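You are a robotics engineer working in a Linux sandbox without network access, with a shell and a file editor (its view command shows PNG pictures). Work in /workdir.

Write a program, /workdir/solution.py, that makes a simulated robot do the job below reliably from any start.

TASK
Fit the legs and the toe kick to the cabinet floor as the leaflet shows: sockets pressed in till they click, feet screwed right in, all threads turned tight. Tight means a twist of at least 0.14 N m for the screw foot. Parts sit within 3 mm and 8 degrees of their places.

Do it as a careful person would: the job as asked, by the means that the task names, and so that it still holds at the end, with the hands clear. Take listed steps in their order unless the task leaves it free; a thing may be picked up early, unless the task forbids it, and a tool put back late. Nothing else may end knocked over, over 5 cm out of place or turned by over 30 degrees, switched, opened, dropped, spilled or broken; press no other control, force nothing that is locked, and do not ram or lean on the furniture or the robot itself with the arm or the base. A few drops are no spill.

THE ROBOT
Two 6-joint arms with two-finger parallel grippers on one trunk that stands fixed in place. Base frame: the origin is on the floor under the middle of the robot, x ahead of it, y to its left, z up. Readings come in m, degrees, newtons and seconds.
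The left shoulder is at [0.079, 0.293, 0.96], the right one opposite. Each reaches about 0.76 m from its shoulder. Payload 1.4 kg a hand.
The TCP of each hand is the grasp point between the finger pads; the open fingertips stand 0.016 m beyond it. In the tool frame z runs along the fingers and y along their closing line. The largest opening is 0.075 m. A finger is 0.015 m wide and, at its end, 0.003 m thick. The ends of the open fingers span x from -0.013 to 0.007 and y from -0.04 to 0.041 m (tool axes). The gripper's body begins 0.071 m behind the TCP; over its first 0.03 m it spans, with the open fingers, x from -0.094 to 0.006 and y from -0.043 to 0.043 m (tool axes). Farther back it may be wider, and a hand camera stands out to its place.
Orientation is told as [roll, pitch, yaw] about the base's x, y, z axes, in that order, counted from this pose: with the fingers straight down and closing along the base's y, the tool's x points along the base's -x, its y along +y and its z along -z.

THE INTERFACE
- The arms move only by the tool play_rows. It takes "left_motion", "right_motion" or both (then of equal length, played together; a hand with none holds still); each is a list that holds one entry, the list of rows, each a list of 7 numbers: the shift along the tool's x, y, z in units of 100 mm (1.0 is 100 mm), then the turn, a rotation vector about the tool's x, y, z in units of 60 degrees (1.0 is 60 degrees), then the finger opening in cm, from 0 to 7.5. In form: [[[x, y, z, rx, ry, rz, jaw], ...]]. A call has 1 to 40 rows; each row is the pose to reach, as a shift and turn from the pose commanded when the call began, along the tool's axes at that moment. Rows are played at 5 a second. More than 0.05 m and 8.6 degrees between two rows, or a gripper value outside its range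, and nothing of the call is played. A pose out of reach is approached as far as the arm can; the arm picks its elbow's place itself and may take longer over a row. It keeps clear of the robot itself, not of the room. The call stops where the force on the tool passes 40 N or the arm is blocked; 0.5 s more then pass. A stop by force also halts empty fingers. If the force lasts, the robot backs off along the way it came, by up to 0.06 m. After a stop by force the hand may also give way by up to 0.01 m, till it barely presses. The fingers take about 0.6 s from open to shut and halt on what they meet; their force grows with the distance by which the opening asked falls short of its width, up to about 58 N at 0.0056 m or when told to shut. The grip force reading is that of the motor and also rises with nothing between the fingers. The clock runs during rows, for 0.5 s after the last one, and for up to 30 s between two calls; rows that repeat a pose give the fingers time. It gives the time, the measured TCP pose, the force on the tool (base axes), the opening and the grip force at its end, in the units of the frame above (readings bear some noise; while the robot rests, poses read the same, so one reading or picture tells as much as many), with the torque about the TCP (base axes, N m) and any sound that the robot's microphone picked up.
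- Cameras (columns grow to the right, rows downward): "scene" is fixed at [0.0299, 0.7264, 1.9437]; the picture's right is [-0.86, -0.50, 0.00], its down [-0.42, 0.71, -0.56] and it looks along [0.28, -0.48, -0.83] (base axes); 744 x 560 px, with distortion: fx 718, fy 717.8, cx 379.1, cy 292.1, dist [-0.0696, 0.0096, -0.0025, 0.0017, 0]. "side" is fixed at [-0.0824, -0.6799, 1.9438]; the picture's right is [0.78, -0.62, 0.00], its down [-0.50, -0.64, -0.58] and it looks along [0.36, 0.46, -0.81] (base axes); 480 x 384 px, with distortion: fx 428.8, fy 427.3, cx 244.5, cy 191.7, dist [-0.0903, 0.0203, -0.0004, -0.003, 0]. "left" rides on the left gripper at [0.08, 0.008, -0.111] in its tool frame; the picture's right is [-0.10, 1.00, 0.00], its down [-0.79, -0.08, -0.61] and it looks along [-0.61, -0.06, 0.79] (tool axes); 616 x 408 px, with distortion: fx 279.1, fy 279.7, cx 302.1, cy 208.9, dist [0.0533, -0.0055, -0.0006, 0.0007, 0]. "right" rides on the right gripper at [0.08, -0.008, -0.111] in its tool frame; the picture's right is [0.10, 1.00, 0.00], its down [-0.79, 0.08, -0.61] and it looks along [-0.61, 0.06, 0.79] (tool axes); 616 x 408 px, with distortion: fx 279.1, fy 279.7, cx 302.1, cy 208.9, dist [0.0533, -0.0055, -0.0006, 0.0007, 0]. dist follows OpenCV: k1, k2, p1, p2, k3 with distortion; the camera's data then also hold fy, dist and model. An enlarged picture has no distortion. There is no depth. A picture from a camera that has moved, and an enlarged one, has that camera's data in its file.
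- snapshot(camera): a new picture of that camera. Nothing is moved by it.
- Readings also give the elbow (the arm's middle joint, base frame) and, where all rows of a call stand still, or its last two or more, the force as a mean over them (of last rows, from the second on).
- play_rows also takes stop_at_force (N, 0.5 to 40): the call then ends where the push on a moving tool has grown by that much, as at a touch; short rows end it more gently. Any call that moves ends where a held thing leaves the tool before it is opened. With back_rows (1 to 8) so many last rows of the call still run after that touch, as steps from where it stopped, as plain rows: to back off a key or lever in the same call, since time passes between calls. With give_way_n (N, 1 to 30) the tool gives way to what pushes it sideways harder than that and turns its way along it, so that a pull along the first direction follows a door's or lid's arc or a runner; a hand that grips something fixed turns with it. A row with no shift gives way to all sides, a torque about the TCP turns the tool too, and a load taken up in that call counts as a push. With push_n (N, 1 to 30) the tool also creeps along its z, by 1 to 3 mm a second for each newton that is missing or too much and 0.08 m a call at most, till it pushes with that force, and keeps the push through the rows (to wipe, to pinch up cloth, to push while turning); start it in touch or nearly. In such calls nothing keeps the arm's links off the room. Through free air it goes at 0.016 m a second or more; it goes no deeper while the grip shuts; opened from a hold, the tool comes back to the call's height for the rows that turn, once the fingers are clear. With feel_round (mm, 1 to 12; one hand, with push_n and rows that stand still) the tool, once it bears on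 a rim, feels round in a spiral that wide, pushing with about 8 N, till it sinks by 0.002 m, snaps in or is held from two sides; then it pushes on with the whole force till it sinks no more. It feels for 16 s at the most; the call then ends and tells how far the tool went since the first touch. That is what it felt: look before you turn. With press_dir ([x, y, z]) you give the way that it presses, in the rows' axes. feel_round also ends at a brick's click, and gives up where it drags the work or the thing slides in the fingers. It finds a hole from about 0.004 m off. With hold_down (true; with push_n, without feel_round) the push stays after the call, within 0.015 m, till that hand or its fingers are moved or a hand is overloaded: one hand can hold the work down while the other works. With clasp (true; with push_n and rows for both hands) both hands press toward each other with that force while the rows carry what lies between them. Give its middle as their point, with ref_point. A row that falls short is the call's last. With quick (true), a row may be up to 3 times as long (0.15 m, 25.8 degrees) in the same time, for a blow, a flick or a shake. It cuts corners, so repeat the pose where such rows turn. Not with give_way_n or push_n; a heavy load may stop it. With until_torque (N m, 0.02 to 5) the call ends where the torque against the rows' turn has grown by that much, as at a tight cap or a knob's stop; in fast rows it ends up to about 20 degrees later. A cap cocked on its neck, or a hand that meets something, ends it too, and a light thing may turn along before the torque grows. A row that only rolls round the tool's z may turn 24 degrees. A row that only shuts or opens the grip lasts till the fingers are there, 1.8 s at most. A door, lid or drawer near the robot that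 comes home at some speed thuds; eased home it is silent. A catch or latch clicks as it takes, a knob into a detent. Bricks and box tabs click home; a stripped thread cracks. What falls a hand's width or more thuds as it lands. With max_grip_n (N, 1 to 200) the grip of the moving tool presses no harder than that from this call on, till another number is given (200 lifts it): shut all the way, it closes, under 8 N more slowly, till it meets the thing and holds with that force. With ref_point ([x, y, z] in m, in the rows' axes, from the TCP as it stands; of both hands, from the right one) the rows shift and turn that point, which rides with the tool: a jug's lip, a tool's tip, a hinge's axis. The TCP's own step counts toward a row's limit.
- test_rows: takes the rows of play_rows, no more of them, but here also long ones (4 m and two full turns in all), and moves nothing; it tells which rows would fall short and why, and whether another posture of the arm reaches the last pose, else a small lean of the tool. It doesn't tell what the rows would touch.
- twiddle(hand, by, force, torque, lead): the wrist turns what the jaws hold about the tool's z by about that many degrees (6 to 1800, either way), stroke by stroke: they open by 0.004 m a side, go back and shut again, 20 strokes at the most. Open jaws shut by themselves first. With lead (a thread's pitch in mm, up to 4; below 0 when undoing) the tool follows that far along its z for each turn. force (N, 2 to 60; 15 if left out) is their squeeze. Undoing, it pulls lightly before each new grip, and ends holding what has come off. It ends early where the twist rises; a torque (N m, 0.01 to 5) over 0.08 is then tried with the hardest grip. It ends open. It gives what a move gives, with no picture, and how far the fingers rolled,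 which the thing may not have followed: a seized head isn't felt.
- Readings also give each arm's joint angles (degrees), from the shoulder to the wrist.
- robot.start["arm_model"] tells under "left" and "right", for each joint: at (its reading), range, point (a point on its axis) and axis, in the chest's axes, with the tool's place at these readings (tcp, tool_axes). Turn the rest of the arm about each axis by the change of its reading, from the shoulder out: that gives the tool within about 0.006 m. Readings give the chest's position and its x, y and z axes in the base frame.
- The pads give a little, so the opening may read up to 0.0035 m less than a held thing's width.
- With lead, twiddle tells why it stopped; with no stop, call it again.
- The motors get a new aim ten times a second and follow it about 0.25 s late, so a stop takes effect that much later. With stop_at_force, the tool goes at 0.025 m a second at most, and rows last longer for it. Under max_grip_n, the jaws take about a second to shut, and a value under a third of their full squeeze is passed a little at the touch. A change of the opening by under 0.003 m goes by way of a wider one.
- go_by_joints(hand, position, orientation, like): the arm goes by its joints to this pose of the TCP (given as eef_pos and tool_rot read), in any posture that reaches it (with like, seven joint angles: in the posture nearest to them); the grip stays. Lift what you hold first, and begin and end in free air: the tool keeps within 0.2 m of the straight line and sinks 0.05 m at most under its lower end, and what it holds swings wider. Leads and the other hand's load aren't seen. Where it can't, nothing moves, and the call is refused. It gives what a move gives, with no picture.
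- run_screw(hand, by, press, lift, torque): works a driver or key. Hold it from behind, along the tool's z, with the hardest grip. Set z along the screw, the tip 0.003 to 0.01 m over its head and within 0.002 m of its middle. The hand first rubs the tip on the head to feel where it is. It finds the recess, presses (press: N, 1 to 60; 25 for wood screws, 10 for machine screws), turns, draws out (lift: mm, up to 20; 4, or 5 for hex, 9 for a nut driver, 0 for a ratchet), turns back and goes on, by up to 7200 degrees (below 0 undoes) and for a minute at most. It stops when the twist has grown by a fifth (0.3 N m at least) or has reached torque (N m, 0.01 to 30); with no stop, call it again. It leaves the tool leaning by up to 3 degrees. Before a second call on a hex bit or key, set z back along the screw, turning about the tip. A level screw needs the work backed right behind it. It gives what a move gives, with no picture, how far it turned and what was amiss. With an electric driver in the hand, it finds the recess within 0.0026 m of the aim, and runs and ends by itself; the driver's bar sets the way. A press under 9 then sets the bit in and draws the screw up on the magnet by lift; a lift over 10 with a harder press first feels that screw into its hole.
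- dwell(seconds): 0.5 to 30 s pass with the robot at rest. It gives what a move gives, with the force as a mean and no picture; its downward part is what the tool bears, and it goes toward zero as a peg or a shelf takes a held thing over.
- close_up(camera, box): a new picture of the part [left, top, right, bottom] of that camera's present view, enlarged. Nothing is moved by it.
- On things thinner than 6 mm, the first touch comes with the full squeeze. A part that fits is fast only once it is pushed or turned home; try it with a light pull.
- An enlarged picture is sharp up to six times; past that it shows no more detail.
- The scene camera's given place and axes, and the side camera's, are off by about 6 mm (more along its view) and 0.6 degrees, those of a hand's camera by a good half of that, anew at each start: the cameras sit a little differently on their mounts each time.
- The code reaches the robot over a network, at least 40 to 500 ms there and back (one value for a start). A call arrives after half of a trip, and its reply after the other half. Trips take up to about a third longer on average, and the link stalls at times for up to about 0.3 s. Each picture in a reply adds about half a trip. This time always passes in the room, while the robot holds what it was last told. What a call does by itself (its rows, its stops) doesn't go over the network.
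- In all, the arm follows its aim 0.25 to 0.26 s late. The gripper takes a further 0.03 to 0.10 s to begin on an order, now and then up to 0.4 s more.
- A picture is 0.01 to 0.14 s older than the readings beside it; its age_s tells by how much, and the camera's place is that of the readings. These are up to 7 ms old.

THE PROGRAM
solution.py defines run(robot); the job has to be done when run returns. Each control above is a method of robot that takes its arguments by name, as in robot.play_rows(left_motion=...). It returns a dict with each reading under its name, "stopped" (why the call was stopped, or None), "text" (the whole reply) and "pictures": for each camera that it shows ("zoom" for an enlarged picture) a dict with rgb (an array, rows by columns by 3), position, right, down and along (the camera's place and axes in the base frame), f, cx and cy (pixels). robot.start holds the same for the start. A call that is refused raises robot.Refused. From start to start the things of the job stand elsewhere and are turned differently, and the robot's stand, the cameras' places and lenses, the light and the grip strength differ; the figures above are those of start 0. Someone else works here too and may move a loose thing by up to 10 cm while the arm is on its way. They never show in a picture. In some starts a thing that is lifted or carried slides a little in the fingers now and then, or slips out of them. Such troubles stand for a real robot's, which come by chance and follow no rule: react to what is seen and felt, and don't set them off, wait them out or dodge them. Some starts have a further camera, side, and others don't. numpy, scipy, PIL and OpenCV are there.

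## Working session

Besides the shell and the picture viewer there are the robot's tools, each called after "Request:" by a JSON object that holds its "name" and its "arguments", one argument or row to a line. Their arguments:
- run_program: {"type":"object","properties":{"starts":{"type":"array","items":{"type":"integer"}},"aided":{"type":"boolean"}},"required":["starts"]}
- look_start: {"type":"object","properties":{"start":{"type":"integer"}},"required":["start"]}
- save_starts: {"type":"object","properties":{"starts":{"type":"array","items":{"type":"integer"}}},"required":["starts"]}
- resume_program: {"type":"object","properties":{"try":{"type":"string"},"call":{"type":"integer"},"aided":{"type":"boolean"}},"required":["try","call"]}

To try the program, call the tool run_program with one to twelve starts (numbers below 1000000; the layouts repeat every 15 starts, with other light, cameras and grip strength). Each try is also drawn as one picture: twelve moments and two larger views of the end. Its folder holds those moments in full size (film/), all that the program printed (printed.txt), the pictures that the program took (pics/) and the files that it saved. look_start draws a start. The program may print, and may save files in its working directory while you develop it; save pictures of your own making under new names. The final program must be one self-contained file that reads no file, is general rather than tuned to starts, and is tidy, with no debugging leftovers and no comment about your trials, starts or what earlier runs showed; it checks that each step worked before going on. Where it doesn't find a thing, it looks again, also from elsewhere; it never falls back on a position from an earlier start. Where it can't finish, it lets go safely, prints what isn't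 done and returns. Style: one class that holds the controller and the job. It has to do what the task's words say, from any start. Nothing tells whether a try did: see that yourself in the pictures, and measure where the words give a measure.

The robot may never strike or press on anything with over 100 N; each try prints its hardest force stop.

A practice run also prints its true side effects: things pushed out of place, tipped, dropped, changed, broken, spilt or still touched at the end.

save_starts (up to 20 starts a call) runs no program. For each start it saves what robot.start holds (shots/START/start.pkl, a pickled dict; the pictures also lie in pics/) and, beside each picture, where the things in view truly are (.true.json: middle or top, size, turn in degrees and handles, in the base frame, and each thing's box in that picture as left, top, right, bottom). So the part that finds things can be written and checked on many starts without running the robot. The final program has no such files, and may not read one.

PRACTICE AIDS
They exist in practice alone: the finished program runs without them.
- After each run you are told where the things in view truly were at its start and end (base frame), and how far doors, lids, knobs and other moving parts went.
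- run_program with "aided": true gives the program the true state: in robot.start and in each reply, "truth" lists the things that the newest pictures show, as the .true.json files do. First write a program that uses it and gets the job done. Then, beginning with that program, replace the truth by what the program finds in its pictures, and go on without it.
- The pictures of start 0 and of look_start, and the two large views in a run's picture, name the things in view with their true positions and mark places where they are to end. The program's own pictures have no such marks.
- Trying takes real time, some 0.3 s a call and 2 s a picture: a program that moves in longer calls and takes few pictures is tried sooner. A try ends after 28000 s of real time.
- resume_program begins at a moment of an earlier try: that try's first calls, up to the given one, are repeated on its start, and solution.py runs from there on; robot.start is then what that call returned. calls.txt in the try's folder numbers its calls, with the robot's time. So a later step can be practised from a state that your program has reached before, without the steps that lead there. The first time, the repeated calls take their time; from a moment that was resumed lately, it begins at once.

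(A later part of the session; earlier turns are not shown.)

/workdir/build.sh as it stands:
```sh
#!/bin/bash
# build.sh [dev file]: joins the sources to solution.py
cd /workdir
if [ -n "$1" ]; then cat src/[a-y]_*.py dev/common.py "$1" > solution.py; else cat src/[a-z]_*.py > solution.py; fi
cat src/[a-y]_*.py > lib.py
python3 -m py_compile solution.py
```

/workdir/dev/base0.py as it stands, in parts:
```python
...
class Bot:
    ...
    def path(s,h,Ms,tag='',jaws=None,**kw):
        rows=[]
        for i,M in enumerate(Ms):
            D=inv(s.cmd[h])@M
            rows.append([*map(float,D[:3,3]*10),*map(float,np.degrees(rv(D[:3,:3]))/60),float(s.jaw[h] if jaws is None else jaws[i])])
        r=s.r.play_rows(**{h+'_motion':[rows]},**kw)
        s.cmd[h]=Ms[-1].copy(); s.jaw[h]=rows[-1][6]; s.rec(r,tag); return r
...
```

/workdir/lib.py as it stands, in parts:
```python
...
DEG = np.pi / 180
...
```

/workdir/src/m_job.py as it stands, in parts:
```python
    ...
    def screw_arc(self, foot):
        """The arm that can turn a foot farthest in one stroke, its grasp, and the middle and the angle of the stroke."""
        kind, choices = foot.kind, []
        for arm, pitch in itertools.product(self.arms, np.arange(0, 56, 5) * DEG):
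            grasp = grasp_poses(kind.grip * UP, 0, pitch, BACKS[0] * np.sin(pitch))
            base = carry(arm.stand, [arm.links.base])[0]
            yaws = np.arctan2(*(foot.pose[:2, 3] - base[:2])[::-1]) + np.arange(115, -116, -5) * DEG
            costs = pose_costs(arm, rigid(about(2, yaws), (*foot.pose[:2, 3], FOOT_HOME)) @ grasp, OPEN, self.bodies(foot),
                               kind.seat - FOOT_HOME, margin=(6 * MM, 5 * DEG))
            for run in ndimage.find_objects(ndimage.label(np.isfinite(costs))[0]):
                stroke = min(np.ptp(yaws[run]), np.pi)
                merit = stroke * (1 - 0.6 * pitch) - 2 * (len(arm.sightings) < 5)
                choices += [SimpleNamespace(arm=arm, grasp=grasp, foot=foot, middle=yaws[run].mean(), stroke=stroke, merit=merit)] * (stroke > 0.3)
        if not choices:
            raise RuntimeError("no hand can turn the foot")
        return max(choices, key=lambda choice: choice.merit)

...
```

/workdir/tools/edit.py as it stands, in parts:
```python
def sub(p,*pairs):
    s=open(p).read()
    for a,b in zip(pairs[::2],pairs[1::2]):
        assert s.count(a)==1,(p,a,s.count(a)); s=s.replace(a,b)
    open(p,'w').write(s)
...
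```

```bash
cd /workdir && cat src/n_kick.py src/z_run.py dev/common.py dev/e_screw.py dev/full.py
```

```text
    # -------------------------------------------------------------------------------------------- the toe kick

    def kick_grasp(self, kick, goal):
        """The arm and the grasp, at the middle of the toe kick's upper edge, that best take it to a goal. To reach it
        the hand may lean across it; it rights itself in the fingers. Gives the leaning grasp and the righted one."""
        side, pitch, tilt = np.array(list(itertools.product((-90, 90), range(-20, 41, 5), range(0, 37, 3)))).T * DEG
        edge, upright = shift(-kick.kind.width / 2, 0, kick.kind.grip), grasp_poses(np.zeros(3), side, pitch, BACKS[0])
        leaning, righted = edge @ spin(1, -tilt) @ upright, edge @ upright
        costs = np.array([pose_costs(arm, kick.pose @ leaning, KICK_GAP, self.bodies(kick), askew=45 * DEG)
                          + pose_costs(arm, goal @ righted, KICK_GAP, self.bodies(kick)) + (tilt / (8 * DEG)) ** 2 + 3 * pitch ** 2
                          for arm in self.arms])
        costs += self.random.uniform(0, min(self.setbacks, 3), costs.shape)
        number, best = np.unravel_index(costs.argmin(), costs.shape)
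        if np.isinf(costs.min()):
            raise RuntimeError("the toe kick can't be reached")
        return self.arms[number], leaning[best], righted[best]

    def take_kick(self, goal, rise):
        if not self.things("toe kick"):
            raise RuntimeError("the toe kick isn't to be seen standing")
        kick = self.things("toe kick")[0]
        arm, leaning, righted = self.kick_grasp(kick, goal)
        arm.gap = KICK_GAP
        self.travel(arm, joints_for(arm, shift(z=RISE) @ kick.pose @ leaning)[0])
        self.look_closely(arm, kick)
        hand = kick.pose @ leaning
        self.close_on(arm, kick, hand, kick.kind.width)
        arm.load.grip = inverse(righted)
        arm.trail = arm.trail + self.leaning(arm, UP * KICK_WEIGHT, hand[:3, 3])
        self.move(arm, shift(z=rise) @ hand, 0.25)
        return arm

    def regard_kick(self, arm):
        """Measures how the toe kick hangs in the hand: with the hand's camera, then against the floor with the fixed ones."""
        self.regard_load(arm)
        views = [self.photo(name, carry(self.load_pose(arm), KICK.corners), 0.05) for name in self.stands]
        spread = np.r_[[1.5 * MM] * 3, [0.7 * DEG] * 3]
        fit = fit_shape(views, KICK, self.load_pose(arm), spread, finger_screens(self.pose(arm), self.width(arm)) + self.screens())
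        if fit and fit.score > FOUND:
            arm.load.grip = inverse(self.pose(arm)) @ fit.pose

    def put_kick(self, arm):
        """Stands the toe kick in the hand on the floor, in front of the legs."""
        self.travel(arm, self.load_joints(arm, shift(z=30 * MM) @ KICK_READY))
        self.trim(arm)
        self.regard_kick(arm)
        self.move(arm, shift(z=12 * MM) @ KICK_READY @ inverse(arm.load.grip), 0.2)
        self.settle(arm, 1.5 * MM)
        self.move(arm, shift(z=-1 * MM) @ KICK_READY @ inverse(arm.load.grip), 0.06)
        self.bear(arm, shift(z=-2 * MM) @ KICK_READY, KICK_WEIGHT)
        kick = SimpleNamespace(kind=arm.load.kind, pose=level(*self.load_pose(arm)[:2, 3], FLOOR_TOP, heading(self.load_pose(arm))))
        self.loose.append(kick)
        arm.trail = arm.trail - self.leaning(arm, UP * KICK_WEIGHT, self.pose(arm)[:3, 3])
        self.release(arm, RISE)
        self.look_closely(arm, kick)

    def stand_kick(self):
        self.put_kick(self.take_kick(KICK_READY, RISE))

    def see_tabs(self, views):
        """Where the middle between the clips' tabs is."""
        tabs = []
        for leg in FRONT_LEGS:
            clip = self.fitted["clip", leg]
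            fit = fit_shape(views, CLIP, clip.pose, np.r_[0.7 * MM, 0.7 * MM, 0.1 * MM, 1e-3, 1e-3, 3 * DEG], self.screens(clip))
            clip.pose = fit.pose if fit and fit.score > LIKELY else clip.pose
            tabs.append(carry(clip.pose, [(-37.1 * MM, 0, 0)])[0])
        return np.mean(tabs, 0)

    def hang_kick(self):
        """Leans the toe kick against the clips' tabs, with its channels over them, and slides it down."""
        if not any(apart(kick.pose, KICK_READY) < 15 * MM for kick in self.things("toe kick")):
            return self.stand_kick()
        for arm in self.arms:
            self.park(arm)
        self.follow_floor()
        tabs = self.see_tabs([self.photo(name, carry(shift(*LEGS[leg], 46 * MM), CLIP.corners), 0.5) for leg in FRONT_LEGS for name in self.stands])
        home = shift(tabs[0], tabs[1], FLOOR_TOP)
        arm = self.take_kick(KICK_HOME, 38 * MM)
        for number, offset in enumerate(np.array([0, 2, -2, 0, 4, -4, 1, -1]) * MM):
            over = shift(y=offset, z=38 * MM) @ home
            for look in (number % 3 == 0, False):
                self.move(arm, shift(x=-13 * MM) @ over @ inverse(arm.load.grip), 0.3)
                self.settle(arm, 0.8 * MM, 3)
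                if look:
                    self.regard_kick(arm)
            if self.slide_kick(arm, over):
                break
        else:
            raise RuntimeError("the toe kick doesn't go down on the tabs")
        kick = SimpleNamespace(kind=arm.load.kind, pose=level(*self.load_pose(arm)[:2, 3], FLOOR_TOP))
        self.loose.append(kick)
        arm.trail = arm.trail - self.leaning(arm, UP * KICK_WEIGHT, self.pose(arm)[:3, 3])
        self.release(arm, RISE + 20 * MM)
        self.park(arm)
        self.follow_floor()
        views = [self.photo(name, carry(kick.pose, KICK.corners), 0.05) for name in self.stands]
        fit = fit_shape(views, KICK, kick.pose, np.r_[3 * MM, 3 * MM, 0.3 * MM, 0.1 * DEG, 1 * DEG, 1 * DEG], self.screens(kick))
        if not fit or fit.score < FOUND or np.abs((carry(fit.pose, KICK.corners) - carry(KICK_HOME, KICK.corners))[:16:2]).max() > 4 * MM:
            raise RuntimeError("the toe kick isn't in its place")
        kick.pose, self.kick_hung = fit.pose, True

    def slide_kick(self, arm, over):
        """Presses the toe kick's back lightly against the tabs and lowers it. Tells whether it got down to the floor."""
        push = self.leaning(arm, np.array([1.5, 0, 0]), over[:3, 3])
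        self.follow(arm, self.load_joints(arm, blend(shift(x=-13 * MM) @ over, over, np.linspace(0.2, 1, 5))))
        self.follow(arm, self.load_joints(arm, over) + np.outer((0.3, 0.6, 1), push))
        start, down = over, self.leaning(arm, -UP * 2, self.pose(arm)[:3, 3])
        for drop, least in ((14 * MM, 8 * MM), (42 * MM, 33 * MM)):
            end = shift(z=-drop) @ over
            self.follow(arm, self.load_joints(arm, blend(start, end, np.linspace(0.15, 1, 7))) + push + down)
            start = end
            if self.load_pose(arm)[2, 3] > over[2, 3] - least:
                self.follow(arm, self.load_joints(arm, blend(self.load_pose(arm), over, np.linspace(0, 1, 4))))
                return False
        return True

    # ------------------------------------------------------------------------------------------------- the job

    def prepare(self):
        """Clears the fixed cameras' view, finds the floor and the leaflet, and learns the arms' errors."""
        for arm in self.arms:
            self.park(arm)
            self.renew_order(arm)
        if "leaflet" not in self.fixtures:
            self.find_floor()
            self.find_leaflet()
        for arm in self.arms:
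            if len(arm.sightings) < 5:
                self.calibrate(arm)
        self.ready = True

    def let_go(self, arm):
        """After a setback: sets down what the hand still holds, or just opens it, and rises clear."""
        if self.holds(arm) and not hasattr(arm.load, "troubled"):
            arm.load.troubled, kind = True, arm.load.kind
            height = 60 * MM if kind.large else kind.entry + HOVER
            self.move(arm, shift(z=max(height - self.load_pose(arm)[2, 3], 5 * MM)) @ self.pose(arm), 0.3)
            if kind.large:
                self.put_kick(arm)
            else:
                self.set_down(arm, self.prospects(kind, True, False, (), ()))
        arm.load = None
        if self.pose(arm)[2, 3] < 0.17:
            self.play(arm, arm.joints[None])
            self.set_gap(arm, max(arm.gap, self.width(arm) + SPARE))
            self.follow(arm, self.rows_along(arm, way_up(arm.links, arm.aim, 0.18 - self.pose(arm)[2, 3], 0), 0.5))

    def still_to_do(self):
        steps = [f"{len(self.open_legs(name))} x {name}" for name in LEG_PARTS if self.open_legs(name)]
        steps += [f"{len(LEGS) - len(self.tight)} x screwing a foot tight"] * (len(self.tight) < len(LEGS))
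        return steps + ["the toe kick"] * (not self.kick_hung)

    def next_step(self):
        """Does the next thing in the leaflet's order."""
        slack = [leg for name, leg in self.fitted if name == "foot" and leg not in self.tight]
        names = [name for name in LEG_PARTS if self.open_legs(name)]
        if slack:
            self.screw(slack[0])
        elif names:
            self.advance(names[0])
        else:
            self.hang_kick()

    def work(self):
        """Works through the job; after each setback it lets go, looks at everything anew and goes on from there."""
        steps = 0
        while self.still_to_do() and self.setbacks <= MOST_SETBACKS and steps < MOST_STEPS:
            try:
                if self.surveyed:
                    steps += 1
                    self.next_step()
                else:
                    for arm in self.arms:
                        self.let_go(arm)
                    if not self.ready:
                        self.prepare()
                    self.survey()
                    self.surveyed = True
            except (RuntimeError, ValueError, self.robot.Refused) as trouble:
                self.setbacks, self.surveyed = self.setbacks + 1, False
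                print(f"Setback: {trouble}.")
        for arm in self.arms:
            for step in (self.let_go, self.let_go, self.park):
                try:
                    step(arm)
                except (RuntimeError, ValueError, self.robot.Refused) as trouble:
                    print(f"While clearing the {arm.name} hand: {trouble}.")
        print(f"Not done: {', '.join(self.still_to_do())}." if self.still_to_do() else "The legs and the toe kick are fitted.")


def run(robot):
    CabinetFitter(robot).work()


import pickle, time, os, glob, sys, traceback
np.set_printoptions(precision=2, suppress=True, linewidth=250)
def mmdeg(t): return (np.asarray(t) * np.r_[[1000] * 3, [1 / DEG] * 3]).round(1)
SHARED = {**{n: v for n, v in globals().items() if isinstance(v, SimpleNamespace)}, **{'kind ' + n: k for n, k in KINDS.items()}}
def shape_name(shape): return next((n for n, v in SHARED.items() if v is shape), '?')
class Saver(pickle.Pickler):
    def persistent_id(s, o): return next((n for n, v in SHARED.items() if v is o), None) if isinstance(o, SimpleNamespace) else None
class Loader(pickle.Unpickler):
    def persistent_load(s, n): return SHARED[n]
class Counted:
    def __init__(s, robot): s.__dict__.update(r=robot, n=0)
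    def __getattr__(s, k):
        a = getattr(s.r, k)
        if k in ('start', 'Refused'): return a
        def f(**kw): s.__dict__['n'] += 1; return a(**kw)
        return f
DEV = None
_fit_shape = fit_shape
def fit_shape(views, shape, guess, spread, screens=(), starts=4):
    fit = _fit_shape(views, shape, guess, spread, screens, starts)
    who = sys._getframe(1); names = []
    while who and len(names) < 3:
        if not who.f_code.co_name.startswith('<') and who.f_code.co_name != 'wrapped': names.append(who.f_code.co_name)
        who = who.f_back
    if DEV and names[0] not in ('search_view', 'check_open_legs', 'find_leaflet') and 'survey' not in names[:2]:
        DEV.fits += 1
        d = None if not fit else mmdeg(np.r_[fit.pose[:3, 3] - guess[:3, 3], to_twist(fit.pose @ inverse(guess))[3:]])
        DEV.say(f'  fit{DEV.fits} {names[0]}<{names[1]} {shape_name(shape)} v{[v.number for v in views]}', *(() if not fit else ('moved', d, 'at', mmdeg(to_twist(fit.pose)), 'score %.2f n %d' % (fit.score, fit.count))))
        Saver(DEV.fitfile).dump(dict(n=DEV.fits, who=names, shape=shape, guess=guess, spread=spread, screens=list(screens), starts=starts, views=[v.number for v in views], fit=fit)); DEV.fitfile.flush()
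    return fit
class Dev(CabinetFitter):
    KEEP = ('stands', 'arms', 'fixtures', 'loose', 'fitted', 'tight', 'kick_hung', 'doubts', 'floor_seen', 'surveyed', 'setbacks', 'random', 'ready')
    def __init__(s, robot):
        global DEV
        DEV = s; s.logfile = open('log.txt', 'w'); s.fitfile = open('fits.pkl', 'wb'); s.viewfile = open('views.pkl', 'wb'); s.statefile = open('states.pkl', 'wb')
        s.fits = s.nviews = 0; s.t0 = time.time(); s.active = None
        super().__init__(Counted(robot))
    def say(s, *a): print('#%d %.1f' % (s.robot.n, s.reading['time_s']), *a, file=s.logfile, flush=True)
    def photo(s, name, *a, **k):
        v = super().photo(name, *a, **k); s.nviews += 1; v.number = s.nviews
        d = {k: x for k, x in vars(v).items() if k not in ('rgb', 'blurs')}; d['jpg'] = cv2.imencode('.jpg', v.rgb, [cv2.IMWRITE_JPEG_QUALITY, 96, cv2.IMWRITE_JPEG_SAMPLING_FACTOR, cv2.IMWRITE_JPEG_SAMPLING_FACTOR_444])[1]; d['time'] = s.reading['time_s']
        Saver(s.viewfile).dump(d); s.viewfile.flush(); s.say(f'  view{v.number} {name}'); return v
    def call(s, control, **a):
        r = super().call(control, **a); s.last = (control, a, r)
        if control != 'play_rows': s.tell(s.arms[HANDS.index(a['hand'])])
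        return r
    def play(s, arm, path, **o):
        r = super().play(arm, path, **o); s.tell(arm); return r
    def tell(s, arm):
        control, a, r = s.last; h = arm.name; R = s.reading
        extra = {k: R[k] for k in R if not k.startswith(('left', 'right', 'chest', 'stop')) and k not in ('text', 'pictures', 'time_s', 'truth')}
        who = sys._getframe(2); names = []
        while who and len(names) < 2:
            if who.f_code.co_name not in ('follow', 'play', 'wrapped', 'call'): names.append(who.f_code.co_name)
            who = who.f_back
        P = s.load_pose(arm) if arm.load else s.pose(arm); A = true_pose(arm, arm.aim)
        s.say('   ', h[0], '<'.join(names), len(a.get(h + '_motion', [[]])[0]), 'load' if arm.load else 'tcp', (P[:3, 3] * 1000).round(1), 'off', mmdeg(np.r_[s.pose(arm)[:3, 3] - A[:3, 3], to_twist(s.pose(arm) @ inverse(A))[3:]]),
              'F', np.array(R[h + '_force']), 'T', np.array(R[h + '_torque']), 'gap %.1f' % (s.width(arm) * 1000), R[h + '_finger_force'], 'q', (arm.joints / DEG).round().astype(int), 'e', ((arm.sent - arm.joints) / DEG).round(2), *([f'!! {r} {extra}'] if r or extra else []))
    def save(s):
        Saver(s.statefile).dump((s.robot.n, {k: getattr(s, k) for k in s.KEEP if hasattr(s, k)})); s.statefile.flush()
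    def next_step(s):
        s.save(); s.say('STEP', s.still_to_do()[0], 'real %.0f cpu %.0f' % (time.time() - s.t0, time.process_time()))
        super().next_step()
    def survey(s):
        s.save(); super().survey()
        s.say('SURVEY', [(t.kind.name, *(middle_of(t) * 1000).round().astype(int).tolist(), round(lean(t.pose) / DEG)) for t in s.loose], 'fitted', list(s.fitted), 'leaflet', mmdeg(to_twist(s.fixtures['leaflet'][1])))
    def calibrate(s, arm):
        super().calibrate(arm); e = arm.errors
        s.say('CALIB', arm.name, len(arm.sightings), 'zeros', e[ZEROS] / DEG, 'stand', mmdeg(e[STAND]), 'mount', mmdeg(e[MOUNT]))
    def close_on(s, arm, thing, hand, width):
        s.say('GRASP', arm.name, thing.kind.name, (middle_of(thing) * 1000).round(), 'pitch %.0f' % (180 - lean(hand) / DEG), 'joints', (joints_for(arm, hand)[0] / DEG).round())
        super().close_on(arm, thing, hand, width)
def noted(name):
    plain = getattr(Dev, name)
    def wrapped(s, *a, **k):
        try: r = plain(s, *a, **k)
        except Exception as e:
            if not hasattr(e, 'told'): e.told = True; s.say('TROUBLE in', name, repr(e), [f.name + ':%d' % f.lineno for f in traceback.extract_tb(e.__traceback__) if f.name != 'wrapped'])
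            raise
        if name in ('feel_in', 'push_home', 'tighten', 'slide_kick', 'tap'): s.say('RESULT' if name != 'tap' else '  tap', name, r if name != 'tap' else (r * 1000).round(1))
        return r
    setattr(Dev, name, wrapped)
for _n in 'feel_in push_home tighten slide_kick tap next_step survey prepare let_go'.split(): noted(_n)
def unpickled(fn):
    f = open(fn, 'rb')
    while True:
        try: yield Loader(f).load()
        except EOFError: return
def resumed(robot, run, call):
    """the fitter as it was at this call of an earlier try"""
    n = int(run.split('start')[1]); now = robot.start; robot.start = pickle.load(open(f'/workdir/shots/{n % 15}/start.pkl', 'rb')) if not os.path.exists(f'/workdir/runs/{run}/start.pkl') else pickle.load(open(f'/workdir/runs/{run}/start.pkl', 'rb'))
    s = Dev(robot); s.reading = now; s.robot.__dict__['n'] = call
    vars(s).update([state for k, state in unpickled(f'/workdir/runs/{run}/states.pkl') if k == call][-1]); return s
MOST_SETBACKS = 3
TIGHT = 0.6
class One(Dev):
    def open_legs(s, name): return [] if name == 'clip' else [leg for leg in [s.leg] if (name, leg) not in s.fitted]
    def still_to_do(s): return [] if s.tight else ['leg']
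    def true(s, tag):
        T = s.robot.snapshot(camera='scene').get('truth'); c = carry(inverse(s.arms[0].stand), [(*LEGS[s.leg], 0)])[0]
        s.say('TRUE', tag, [(t['name'][4:], t['centre'], t['yaw'], t['tilt']) for t in T if t['name'] in ('screw foot', 'leg tube', 'leg socket') and np.hypot(*(t['centre'] - c)[:2]) < 0.04])
    def open_hand(s, arm): super().open_hand(arm); s.true('open')
    def see_foot(s, arm, foot): s.true('see'); h = super().see_foot(arm, foot); s.say('HEIGHT %.2f' % (h * 1000), foot.pose[:2, 3] * 1000); return h
    def follow(s, arm, path, **o):
        super().follow(arm, path, **o)
        if sys._getframe(1).f_code.co_name == 'tighten': s.true('step')
def run(robot):
    pickle.dump(robot.start, open('start.pkl', 'wb'))
    s = One(robot); s.leg = int(abs(robot.start['right_eef_pos'][0]) * 1e4) % 2; s.work(); s.save()
    arm = s.arms[1]; base = carry(arm.stand, [arm.links.base])[0]
    try:
        s.travel(arm, np.array([-35, 40, 60, 40, 0, 0]) * DEG)
        for fold in (30, 24, 19, 15, 12, 9):
            q = np.array([-35, 75 - fold / 2, fold + 13.8, 45 - fold / 2, 0, 0]) * DEG
            s.follow(arm, s.rows_along(arm, [arm.aim, q], 0.5)); P = true_pose(arm, q); s.say('FOLD', fold)
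            for speed in (0.4, 0.6):
                s.move(arm, shift(z=-45 * MM) @ P, speed); s.move(arm, P, speed)
    except RuntimeError as e: print(e)
    print('t', s.reading['time_s'], 'real %.0f cpu %.0f' % (time.time() - s.t0, time.process_time()))
MOST_SETBACKS = 5
def run(robot):
    pickle.dump(robot.start, open('start.pkl', 'wb'))
    s = Dev(robot); s.work(); s.save(); print('t', s.reading['time_s'], 'real %.0f cpu %.0f' % (time.time() - s.t0, time.process_time()))
```

```bash
cd /workdir && cat tools/mock.py tools/edit.py tools/lg.sh tools/state.py; cat src/b_camera.py | head -140
```

```text
"""Runs the planner through a layout with perfect sight and touch.  mock.py N [arm shift mm] [leaflet x]"""
import sys,time,os,traceback; sys.path.insert(0,'/workdir/tools')
from world import *
import lib
class Refused(Exception): pass
def perfect(views,shape,guess,spread,screens=(),starts=4): return SimpleNamespace(pose=guess.copy(),score=0.9,count=999,merit=0.9)
lib.fit_shape=perfect
class Mock(CabinetFitter):
    def __init__(s,n,dx=None,leaf=0.29,verbose=False):
        start=pickle.load(open(f'/workdir/shots/{n}/start.pkl','rb')); super().__init__(SimpleNamespace(start=start,Refused=Refused))
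        s.reading=dict(start); s.reading['stopped']=None; s.cmd={h:s.read_pose(h) for h in HANDS}; s.n=n; s.leaf=leaf; s.dx=dx; s.next_width=0; s.verbose=verbose
        s.calls=s.pics=0; s.trace=[]; s.turned=0; s.worst=(1,None); s.truth=None; s.where=''
    def call(s,control,**a):
        s.calls+=1; s.reading['time_s']+=0.8
        for arm in s.arms:
            h=arm.name
            if control=='go_by_joints' and a['hand']==h:
                s.cmd[h]=rigid(Rotation.from_euler('xyz',a['orientation'],degrees=True).as_matrix()@FINGERS_DOWN,a['position'])
            elif f'{h}_motion' in a:
                rows=np.array(a[f'{h}_motion'][0]); s.reading['time_s']+=0.2*len(rows)
                P=s.cmd[h]@from_twist(np.c_[rows[:,:3]/10,rows[:,3:6]*60*DEG]); st=to_twist(inverse(np.vstack([[s.cmd[h]],P[:-1]]))@P); k=3 if a.get('quick') else 1
                assert np.linalg.norm(st[:,:3],axis=1).max()<0.05*k and np.linalg.norm(st[:,3:],axis=1).max()<8.6*DEG*k and 0<=rows[:,6].min() and rows[:,6].max()<=7.5,(st,rows)
                s.cmd[h]=P[-1]; s.reading[f'{h}_finger_gap']=max(rows[-1,6]/100,s.next_width*(rows[-1,6]==0))
                q,stretch=backward(arm.links,P); room=min((q-arm.links.limits[:,0]).min(),(arm.links.limits[:,1]-q).min())
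                if room<-1*DEG or stretch.min()<-0.001: s.note('LIMIT %s %.0f %.0f'%(s.where,room/DEG,stretch.min()*1000))
                own=own_clearance(arm,q,hand_balls(arm,s.width(arm))).min()
                if own<0: s.note('SELF %s %.0f'%(s.where,own*1000))
                if arm.load: 
                    own=own_clearance(arm,q,load_balls(arm.load)).min()
                    if own<0: s.note('LOADSELF %s %.0f'%(s.where,own*1000))
                if s.truth:
                    c=clearance(arm,q,hand_balls(arm,max(s.width(arm),0)),s.bodies(*s.ignore)).min()
                    if c<-0.001 and s.where not in('bear',): s.note('HIT %s %.0f'%(s.where,c*1000))
            s.reading[f'{h}_eef_pos']=s.cmd[h][:3,3]; s.reading[f'{h}_tool_rot']=Rotation.from_matrix(s.cmd[h][:3,:3]@FINGERS_DOWN).as_euler('xyz',degrees=True)
            s.note_joints(arm,backward(arm.links,s.read_pose(h))[0])
    ignore=()
    def note(s,t):
        if not s.trace or s.trace[-1].split()[:2]!=t.split()[:2]:
            s.trace.append(t)
            if s.verbose: print('  %.0f cpu %.0f'%(s.reading['time_s'],time.process_time()),t,flush=True)
    def leaning(s,*a,**k): return np.zeros(6)
    def photo(s,name,points=None,margin=0.15):
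        s.pics+=1; s.reading['time_s']+=0.4; return SimpleNamespace(pose=s.camera_pose(name),name=name)
    def find_floor(s):
        fn=f'/workdir/tools/found{s.n}.pkl'
        if os.path.exists(fn):
            F=pickle.load(open(fn,'rb')); s.things0=[SimpleNamespace(kind=KINDS[k],pose=P) for k,P in F['things']]
            for arm,old in zip(s.arms,F['arms']):
                arm.stand=old.stand
                if s.dx is None: arm.errors=old.errors
        else:
            f,s.things0=world(s.n)
            for arm,old in zip(s.arms,f.arms): arm.stand=old.stand
        if s.dx is not None:
            for arm in s.arms: arm.errors[STAND.start]=s.dx*MM
        s.stands={k:s.arms[0].stand@v for k,v in s.stands.items()}
    def find_leaflet(s): s.fixtures['leaflet']=(LEAFLET_ROOM,shift(s.leaf))
    def sight_holes(s,arm): s.photo(arm.name); arm.sightings.append(0)
    def follow_floor(s): pass
    def check_open_legs(s,views): pass
    def spot_things(s,views):
        if not s.truth: s.truth=True; s.loose=s.things0
    def close_on(s,arm,thing,hand,width):
        s.next_width=width; s.ignore=(thing,); s.where='close'
        z=-hand[:3,2]; s.note('%s%s(%.0f,%.0f)p%.0f'%(arm.name[0].upper(),thing.kind.name,*(middle_of(thing)[:2]*1000),np.arccos(z[2])/DEG))
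        super().close_on(arm,thing,hand,width); s.ignore=(); s.where=''
    def set_down(s,arm,prospects):
        super().set_down(arm,prospects); s.note('down(%.0f,%.0f)t%.0f'%(*(middle_of(s.loose[-1])[:2]*1000),lean(s.loose[-1].pose)/DEG))
    def release(s,arm,rise):
        s.ignore=tuple(s.loose[-1:]); s.where='release'; super().release(arm,rise); s.ignore=(); s.where=''
    def bear(s,*a): s.where='bear'; super().bear(*a); s.where=''
    def feel_in(s,arm,entry):
        s.reading['time_s']+=14; s.move(arm,shift(z=arm.load.kind.seat-arm.load.kind.entry)@entry@inverse(arm.load.grip))
        s.note('leg%d p%.0f'%(np.linalg.norm(LEGS-entry[:2,3],axis=1).argmin(),np.arccos(-s.pose(arm)[2,2])/DEG)); return True
    def screw(s,leg):
        foot=s.fitted['foot',leg]; arc=s.screw_arc(foot); s.ignore=(foot,); s.where='screw'
        s.note('screw%s %.0f p%.0f'%(arc.arm.name[0].upper(),arc.stroke/DEG,180-lean(arc.grasp)/DEG)); super().screw(leg); s.ignore=(); s.where=''
    def see_foot(s,arm,foot): s.photo(arm.name); return foot.pose[2,3]
    def grip_foot(s,arm,force): s.next_width=0.054; super().grip_foot(arm,force); s.reading[arm.name+'_torque']=[0,0,0.5*(force>99)]
    def spin_foot(s,arc,h,a): arc.foot.pose[2,3]=super().spin_foot(arc,h,a); return arc.foot.pose[2,3]
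if __name__=='__main__':
    dx=None if len(sys.argv)<3 or sys.argv[2]=='own' else float(sys.argv[2]); leaf=float(sys.argv[3]) if len(sys.argv)>3 else 0.29
    lib.MOST_SETBACKS=3
    for n in map(int,sys.argv[1].split(',')):
        t=time.process_time(); m=Mock(n,dx,leaf,verbose=',' not in sys.argv[1])
        try: m.work()
        except Exception: traceback.print_exc()
        print('==',n,'sim %.0f cpu %.0f calls %d pics %d'%(m.reading['time_s'],time.process_time()-t,m.calls,m.pics),' '.join(m.trace) if not m.verbose else '',flush=True)
def sub(p,*pairs):
    s=open(p).read()
    for a,b in zip(pairs[::2],pairs[1::2]):
        assert s.count(a)==1,(p,a,s.count(a)); s=s.replace(a,b)
    open(p,'w').write(s)
def between(p,a,b,new):
    s=open(p).read(); i=s.index(a); j=s.index(b,i) if b else len(s); open(p,'w').write(s[:i]+new+s[j:])
#!/bin/bash
# lg.sh run from to [grep]: compact log lines by call number
awk -v a=$2 -v b=$3 '{n=substr($1,2)+0} n>=a && n<=b' /workdir/runs/$1*/log.txt | grep -vE "^#[0-9]+ [0-9.]+ +view" | grep -E "${4:-.}" | sed 's/  */ /g; s/\[ /[/g; s/\. / /g; s/\.\]/]/g; s/-0 /0 /g; s/the commanded pose is now the measured one//; s/<next_step//' | sed -E "${Q:-s/ q \[.*e \[[^]]*\]//}" | cut -c1-${W:-215}
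import sys; sys.path.insert(0,'/workdir/tools')
from dv import *
import lib, glob
SHARED = {**{n: v for n, v in vars(lib).items() if isinstance(v, SimpleNamespace)}, **{'kind ' + n: k for n, k in KINDS.items()}}
class Loader(pickle.Unpickler):
    def persistent_load(s, n): return SHARED[n]
def unpickled(run,what):
    f = open(f'/workdir/runs/{run}/{what}.pkl', 'rb')
    while True:
        try: yield Loader(f).load()
        except EOFError: return
def views(run,numbers=None):
    out={}
    for d in unpickled(run,'views'):
        if numbers is None or d['number'] in numbers:
            d['rgb']=cv2.imdecode(d.pop('jpg'),1); d['blurs']={}; out[d['number']]=SimpleNamespace(**d)
    return out
def fits(run): return {f['n']:SimpleNamespace(**f) for f in unpickled(run,'fits')}
def states(run): return list(unpickled(run,'states'))
def show(run,ns,which=0):
    F=fits(run); V=views(run,{n for k in ns for n in F[k].views}); ims=[]
    for k in ns:
        f=F[k]
        for n in f.views if which is None else f.views[which:which+1]:
            v=V[n]; im=bright(v.rgb); draw(im,v,f.shape,f.guess,(0,120,255),f.screens,0.7)
            if f.fit: draw(im,v,f.shape,f.fit.pose,(255,0,0),f.screens,0.9)
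            cv2.putText(im,f'{run[4:]} fit{k} {f.who[0]} {f.fit.score if f.fit else 0:.2f}',(5,18),0,0.55,(0,255,0),2); ims.append(im)
    return ims
if __name__=='__main__':
    ims=[]
    for a in sys.argv[1:]:
        run,ns=a.split(':'); ims+=show(run,[int(n) for n in ns.split(',')],None)
    sheet(ims,min(len(ims),2 if len(ims)<=4 else 3),scale=1 if len(ims)<=4 else 0.8)


# -------------------------------------------------------------------------------------------------- pictures

def make_view(picture):
    """A picture with its lens; pose is the camera's as the robot gives it, until it is corrected."""
    axes = np.array([picture[name] for name in ("right", "down", "along")], float).T
    left, _, right = np.linalg.svd(axes)
    return SimpleNamespace(
        rgb=np.asarray(picture["rgb"]), pose=rigid(left @ right, picture["position"]),
        focal=np.array([picture["f"], picture.get("fy", picture["f"])], float),
        centre=np.array([picture["cx"], picture["cy"]], float),
        dist=np.array(picture["dist"] if picture.get("dist") is not None else np.zeros(5), float),
        size=np.array(picture["rgb"].shape[1::-1]), hand=None, screens=[], blurs={})


def project(view, points, pose=None):
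    """Pixels of points; those behind the camera or beyond the lens's reach land far outside the picture."""
    pose = view.pose if pose is None else pose
    local = (points - pose[:3, 3]) @ pose[:3, :3]
    depth = np.maximum(local[..., 2], 1e-4)
    x, y = local[..., 0] / depth, local[..., 1] / depth
    if view.dist.any():
        k1, k2, p1, p2, k3 = view.dist
        r2 = np.minimum(x * x + y * y, 2.5)
        gain = 1 + r2 * (k1 + r2 * (k2 + r2 * k3))
        x, y = x * gain + 2 * p1 * x * y + p2 * (r2 + 2 * x * x), y * gain + p1 * (r2 + 2 * y * y) + 2 * p2 * x * y
    return np.clip(np.stack([x, y], -1) * view.focal + view.centre, -1e4, 1e4)


def in_picture(view, pixels, border=2):
    return ((pixels >= border) & (pixels < view.size - 1 - border)).all(-1)


def rays(view, pixels):
    """Directions of pixels in the camera's own axes."""
    lens = np.array([[view.focal[0], 0, view.centre[0]], [0, view.focal[1], view.centre[1]], [0, 0, 1]])
    flat = cv2.undistortPoints(np.asarray(pixels, float).reshape(-1, 1, 2), lens, view.dist)[:, 0]
    return np.c_[flat, np.ones(len(flat))]


def on_plane(pose, directions, height):
    directions = directions @ pose[:3, :3].T
    return pose[:3, 3] + directions * ((height - pose[2, 3]) / np.minimum(directions[:, 2], -1e-6))[:, None]


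def sample(image, pixels):
    pixels = np.asarray(pixels, np.float32)
    return cv2.remap(image, pixels[..., 0], pixels[..., 1], cv2.INTER_LINEAR, borderMode=cv2.BORDER_REPLICATE)


def dark_spots(view, width):
    """Centres of small dark ovals on a light ground, up to about width pixels across."""
    grey = view.rgb.astype(np.float32).mean(2)
    size = 2 * int(0.7 * width) + 3
    ground = cv2.morphologyEx(cv2.GaussianBlur(grey, (0, 0), 0.7), cv2.MORPH_CLOSE, np.ones((size, size), np.uint8))
    dark = (ground - grey) / (ground + 1)
    labels, _ = ndimage.label((dark > 0.27) & (ground > 0.3 * np.percentile(grey, 98)))
    spots = []
    for number, box in enumerate(ndimage.find_objects(labels), 1):
        spot = labels[box] == number
        if max(spot.shape) > 1.3 * width + 2 or spot.sum() < max(3, 0.5 * spot.size, 0.015 * width ** 2):
            continue
        box = tuple(slice(max(side.start - 2, 0), side.stop + 2) for side in box)
        weight = np.clip(dark[box] - 0.1, 0, 0.35)
        rim = np.r_[weight[0], weight[-1], weight[:, 0], weight[:, -1]]
        if rim.max() < 0.12:
            row, column = ndimage.center_of_mass(weight)
            spots.append((box[1].start + column, box[0].start + row))
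    return np.array(spots).reshape(-1, 2)


def match_pattern(points):
    """The level pose of the hole pattern among points, with its back facing away from the robot, or None."""
    best, best_score = None, 5.5
    gaps = points[None, :, :2] - points[:, None, :2]
    for first, second in zip(*np.nonzero(np.abs(np.linalg.norm(gaps, axis=2) - 38 * MM) < 3 * MM)):
        for turn, hole in itertools.product((0, np.pi / 2), HOLES):
            pose = level(*points[first, :2], 0, np.arctan2(*gaps[first, second, ::-1]) + turn) @ shift(*-hole[:2])
            for reach in (15 * MM, 7 * MM):
                distance = np.linalg.norm(carry(pose, HOLES)[:, None, :2] - points[None, :, :2], axis=2)
                near = distance.min(1) < reach
                if near.sum() < 6:
                    break
                model, seen = HOLES[near, :2] @ [1, 1j], points[distance.argmin(1)[near], :2] @ [1, 1j]
                yaw = np.angle(np.vdot(model - model.mean(), seen - seen.mean()))
                middle = seen.mean() - np.exp(1j * yaw) * model.mean()
                pose = level(middle.real, middle.imag, 0, yaw)
            else:
                score = np.clip(1.2 - distance.min(1) / (10 * MM), 0, 1).sum()
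                if score > best_score and len(set(np.nonzero(near)[0] // 4)) > 2:
                    best, best_score = pose, score
    if best is not None and best[:2, 0] @ best[:2, 3] < 0:
        best = best @ spin(2, np.pi)
    return best


def pose_from_holes(view, spots, guess, spread, reach):
    """The camera's pose from the holes that lie within reach (pixels) of where a guess puts them.

    Gives the pose, its covariance in the camera's axes and the number of holes, or None.
    """
    pose, fit = guess, None
    for reach in (reach, max(reach / 3, 1.5), 1.2):
        distance = np.linalg.norm(project(view, HOLES, pose)[:, None] - spots[None], axis=2)
        near = distance.min(1, initial=np.inf) < reach
        if near.sum() < 4:
            return None
        holes, pixels = HOLES[near], spots[distance.argmin(1)[near]]
        fit = least_squares(lambda twist: np.r_[(project(view, holes, guess @ from_twist(twist)) - pixels).ravel() / 0.15,
                                                twist / spread], np.zeros(6), loss="soft_l1", x_scale=spread)
        pose = guess @ from_twist(fit.x)
    return SimpleNamespace(pose=pose, covariance=np.linalg.inv(fit.jac.T @ fit.jac), count=len(holes))


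def search_holes(view, spots, tcp):
    """Like pose_from_holes for a hand's camera whose pose may still be off by several degrees about the TCP."""
    directions, guesses = rays(view, spots), []
    for turn in itertools.product(np.arange(-9, 10, 3) * DEG, repeat=3):
        guess = tcp @ from_twist(np.r_[0, 0, 0, turn]) @ inverse(tcp) @ view.pose
        offsets = (HOLES[None, :, :2] - on_plane(guess, directions, FLOOR_TOP)[:, None, :2]).reshape(-1, 2)
        offsets = offsets[np.linalg.norm(offsets, axis=1) < 45 * MM]
        if len(offsets):
            votes = np.clip(1 - np.linalg.norm(offsets[:, None] - offsets[None], axis=2) / (8 * MM), 0, 1).sum(1)
            guesses.append((votes.max(), shift(*offsets[votes.argmax()]) @ guess))
    guesses.sort(key=lambda entry: -entry[0])
    fits = [pose_from_holes(view, spots, guess, np.r_[[0.03] * 3, [0.1] * 3], 8) for _, guess in guesses[:6]]
    return max((fit for fit in fits if fit and fit.count >= 8), key=lambda fit: fit.count, default=None)
```

```bash
cd /workdir && python3 - <<'E'
import sys; sys.path.insert(0,'tools')
from edit import *
sub('src/m_job.py','''                merit = stroke * (1 - 0.6 * pitch) - 2 * (len(arm.sightings) < 5)
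                choices += [SimpleNamespace(arm=arm, grasp=grasp, foot=foot, middle=yaws[run].mean(), stroke=stroke, merit=merit)] * (stroke > 0.3)
''','''                merit = stroke * (1 - 0.6 * pitch) - 2 * (len(arm.sightings) < 5)
                if stroke > 17 * DEG:
                    choices.append(SimpleNamespace(arm=arm, grasp=grasp, foot=foot, middle=yaws[run].mean(), stroke=stroke, merit=merit))
''')
E
grep -n '\] \* ' src/*.py | grep -v 'MM\] \* 3\|DEG\] \* [0-9]' | head -20
./build.sh dev/e_screw.py; export OMP_NUM_THREADS=1 OPENBLAS_NUM_THREADS=1; (timeout 280 python3 tools/mock.py 4,12 > /tmp/m1.txt 2>&1 &) ; timeout 280 python3 tools/mock.py 8,0 > /tmp/m2.txt 2>&1; sleep 5; cat /tmp/m1.txt /tmp/m2.txt
```

```text
src/a_geometry.py:127:    wrist = point[5] - axis[5] * (axis[5] @ (point[5] - point[4]))
src/a_geometry.py:191:    return errors[ZEROS] + errors[SAG] * load + errors[PLAY] * play
src/b_camera.py:127:    fits = [pose_from_holes(view, spots, guess, np.r_[[0.03] * 3, [0.1] * 3], 8) for _, guess in guesses[:6]]
src/c_shapes.py:76:    rows = rows[~hidden(points[rows] + towards[rows] * 0.4 * MM, eye, shape.solids)]
src/c_shapes.py:78:        lifted = carry(pose, points[rows] + towards[rows] * 1.5 * MM)
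src/c_shapes.py:106:    across = along[:, ::-1] * [1, -1]
src/c_shapes.py:109:    line = pixels[:, None] + np.arange(-steps - 1, steps + 2)[:, None] * step * across[:, None]
src/e_search.py:37:        root[3:, 3:] = np.c_[pose[2, :3] * turn, unit(np.cross(pose[2, :3], UP)) * 2 * DEG, UP * max(roll, DEG)]
src/e_search.py:57:    change = [np.linalg.norm(slopes[0] * float(np.cos(angle)) + slopes[1] * float(np.sin(angle)), axis=2)
src/f_plan.py:20:PITCHES = np.r_[-180:-30:10, -30:80:5, 80:180:10] * DEG
src/f_plan.py:48:    return np.linalg.norm(points - start - share[..., None] * way, axis=-1)
src/f_plan.py:70:    radii = np.r_[balls[:, 3], [40 * MM] * 5]
src/f_plan.py:111:    clear = distances(carry(poses, balls[:, :3]), [(kind.shape, np.eye(4))]) - balls[:, 3] * (balls[:, 3] < 10 * MM)
src/f_plan.py:144:    holds = [(kind.grip * UP, kind.width, np.pi)] + [((-35.7 * MM, 0, 11 * MM), 21.4 * MM, 12 * DEG)] * (kind.name == "clip")
src/f_plan.py:148:        poses = grasp_poses(place + up[:, None] * UP, yaw, pitch, back)
src/j_control.py:75:            rows = np.c_[twists[:, :3] * 10, twists[:, 3:] / (60 * DEG), np.full(len(part), arm.gap * 100)]
src/j_control.py:116:        route = find_route(arm, arm.aim, joints, balls, self.bodies() + [(BENCH, shift(z=0.1))] * blind)
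src/j_control.py:194:                spots = np.vstack([on_plane(view.pose, rays(view, dark_spots(view, view.focal[0] * 9 * MM)),
src/j_control.py:205:            width = view.focal[0] * 8 * MM / np.linalg.norm(view.pose[:3, 3])
src/j_control.py:233:        spots = dark_spots(view, view.focal[0] * 8 * MM / max(view.pose[2, 3] - FLOOR_TOP, 0.1))
The legs and the toe kick are fitted.
== 4 sim 1099 cpu 20 calls 438 pics 109 Rsocket(-136,-246)p10 leg1 p10 Lsocket(-140,238)p25 leg0 p25 Lsocket(-142,337)p0 leg2 p0 Rsocket(-93,-445)p0 leg3 p0 Rtube(31,211)p40 leg1 p40 Ltube(-57,430)p30 leg0 p30 Ltube(-50,488)p20 leg2 p20 Ltube(219,232)p50 leg3 p50 Rclip(23,-446)p0 leg3 p0 Rclip(257,-222)p51 down(31,284)t0 Lclip(31,284)p5 leg2 p5 Rfoot(-145,-333)p20 leg1 p20 screwR 135 p25 Rfoot(189,-308)p40 leg0 p40 screwL 105 p40 Rfoot(126,-458)p30 leg3 p30 screwR 180 p0 Rfoot(-94,-323)p41 leg2 p20 screwL 180 p0 Rtoe kick(188,-4)p43 Rtoe kick(-133,-1)p0
The legs and the toe kick are fitted.
== 12 sim 1060 cpu 13 calls 427 pics 105 Rsocket(-113,-229)p10 leg1 p10 Rsocket(-106,287)p30 leg0 p30 Rsocket(-135,-341)p0 leg3 p0 Lsocket(-116,378)p0 leg2 p0 Ltube(79,455)p30 leg0 p30 Ltube(-105,469)p20 leg2 p20 Ltube(239,330)p70 leg1 p70 Ltube(187,249)p45 leg3 p45 Rclip(146,-423)p40 leg3 p40 Rclip(156,-323)p50 leg2 p50 Rfoot(-80,-437)p20 leg1 p20 screwR 150 p25 Rfoot(-26,-240)p35 leg0 p35 screwL 105 p45 Rfoot(65,-235)p10 leg2 p10 screwL 180 p5 Rfoot(245,-393)p55 leg3 p55 screwR 180 p0 Rtoe kick(204,-71)p44 Rtoe kick(-134,-1)p0
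The legs and the toe kick are fitted.
== 8 sim 1119 cpu 30 calls 449 pics 121 Lsocket(-136,347)p5 leg0 p5 Rsocket(-134,-271)p15 leg1 p15 Rsocket(-134,-378)p0 leg3 p0 Lsocket(-128,252)p0 leg2 p0 Ltube(-27,453)p20 leg0 p20 Ltube(37,437)p30 leg1 p30 Ltube(-144,432)p20 leg2 p20 Ltube(218,261)p35 leg3 p35 Rfoot(125,-433)p10 down(-74,-1)t0 Rclip(254,-288)p50 down(-90,-240)t0 Rclip(-90,-240)p0 leg3 p0 Ltoe kick(190,-7)p32 Rclip(261,-103)p53 down(46,-1)t0 Lclip(46,-1)p5 leg2 p5 Lfoot(-74,-1)p10 leg0 p10 screwL 180 p5 Rfoot(-13,-437)p20 leg1 p20 screwR 130 p30 Rfoot(-13,-331)p0 leg3 p0 screwR 180 p0 Rfoot(151,-310)p18 down(-90,-270)t60 Rfoot(-90,-270)p25 leg2 p35 screwL 180 p0 Rtoe kick(-133,1)p5
The legs and the toe kick are fitted.
== 0 sim 1072 cpu 23 calls 424 pics 113 Ltube(54,167)p5 down(15,314)t90 Lsocket(-112,242)p0 leg0 p0 Rsocket(-120,-237)p10 leg1 p10 Rsocket(-120,-341)p0 leg3 p0 Lsocket(-128,454)p10 leg2 p10 Ltube(-114,332)p20 leg0 p20 Ltube(202,259)p40 leg1 p40 Ltube(-31,452)p20 leg3 p20 Ltube(15,314)p25 leg2 p65 Rclip(119,-439)p10 leg3 p10 Rclip(326,-349)p54 down(31,285)t0 Lclip(31,285)p0 leg2 p0 Rfoot(-127,-444)p15 leg1 p15 screwR 150 p25 Rfoot(180,-247)p40 leg0 p40 screwL 180 p10 Rfoot(-17,-427)p0 leg3 p0 screwR 180 p0 Rfoot(-25,-246)p20 leg2 p20 screwL 180 p0 Ltoe kick(198,-2)p44 Ltoe kick(-133,1)p0
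```

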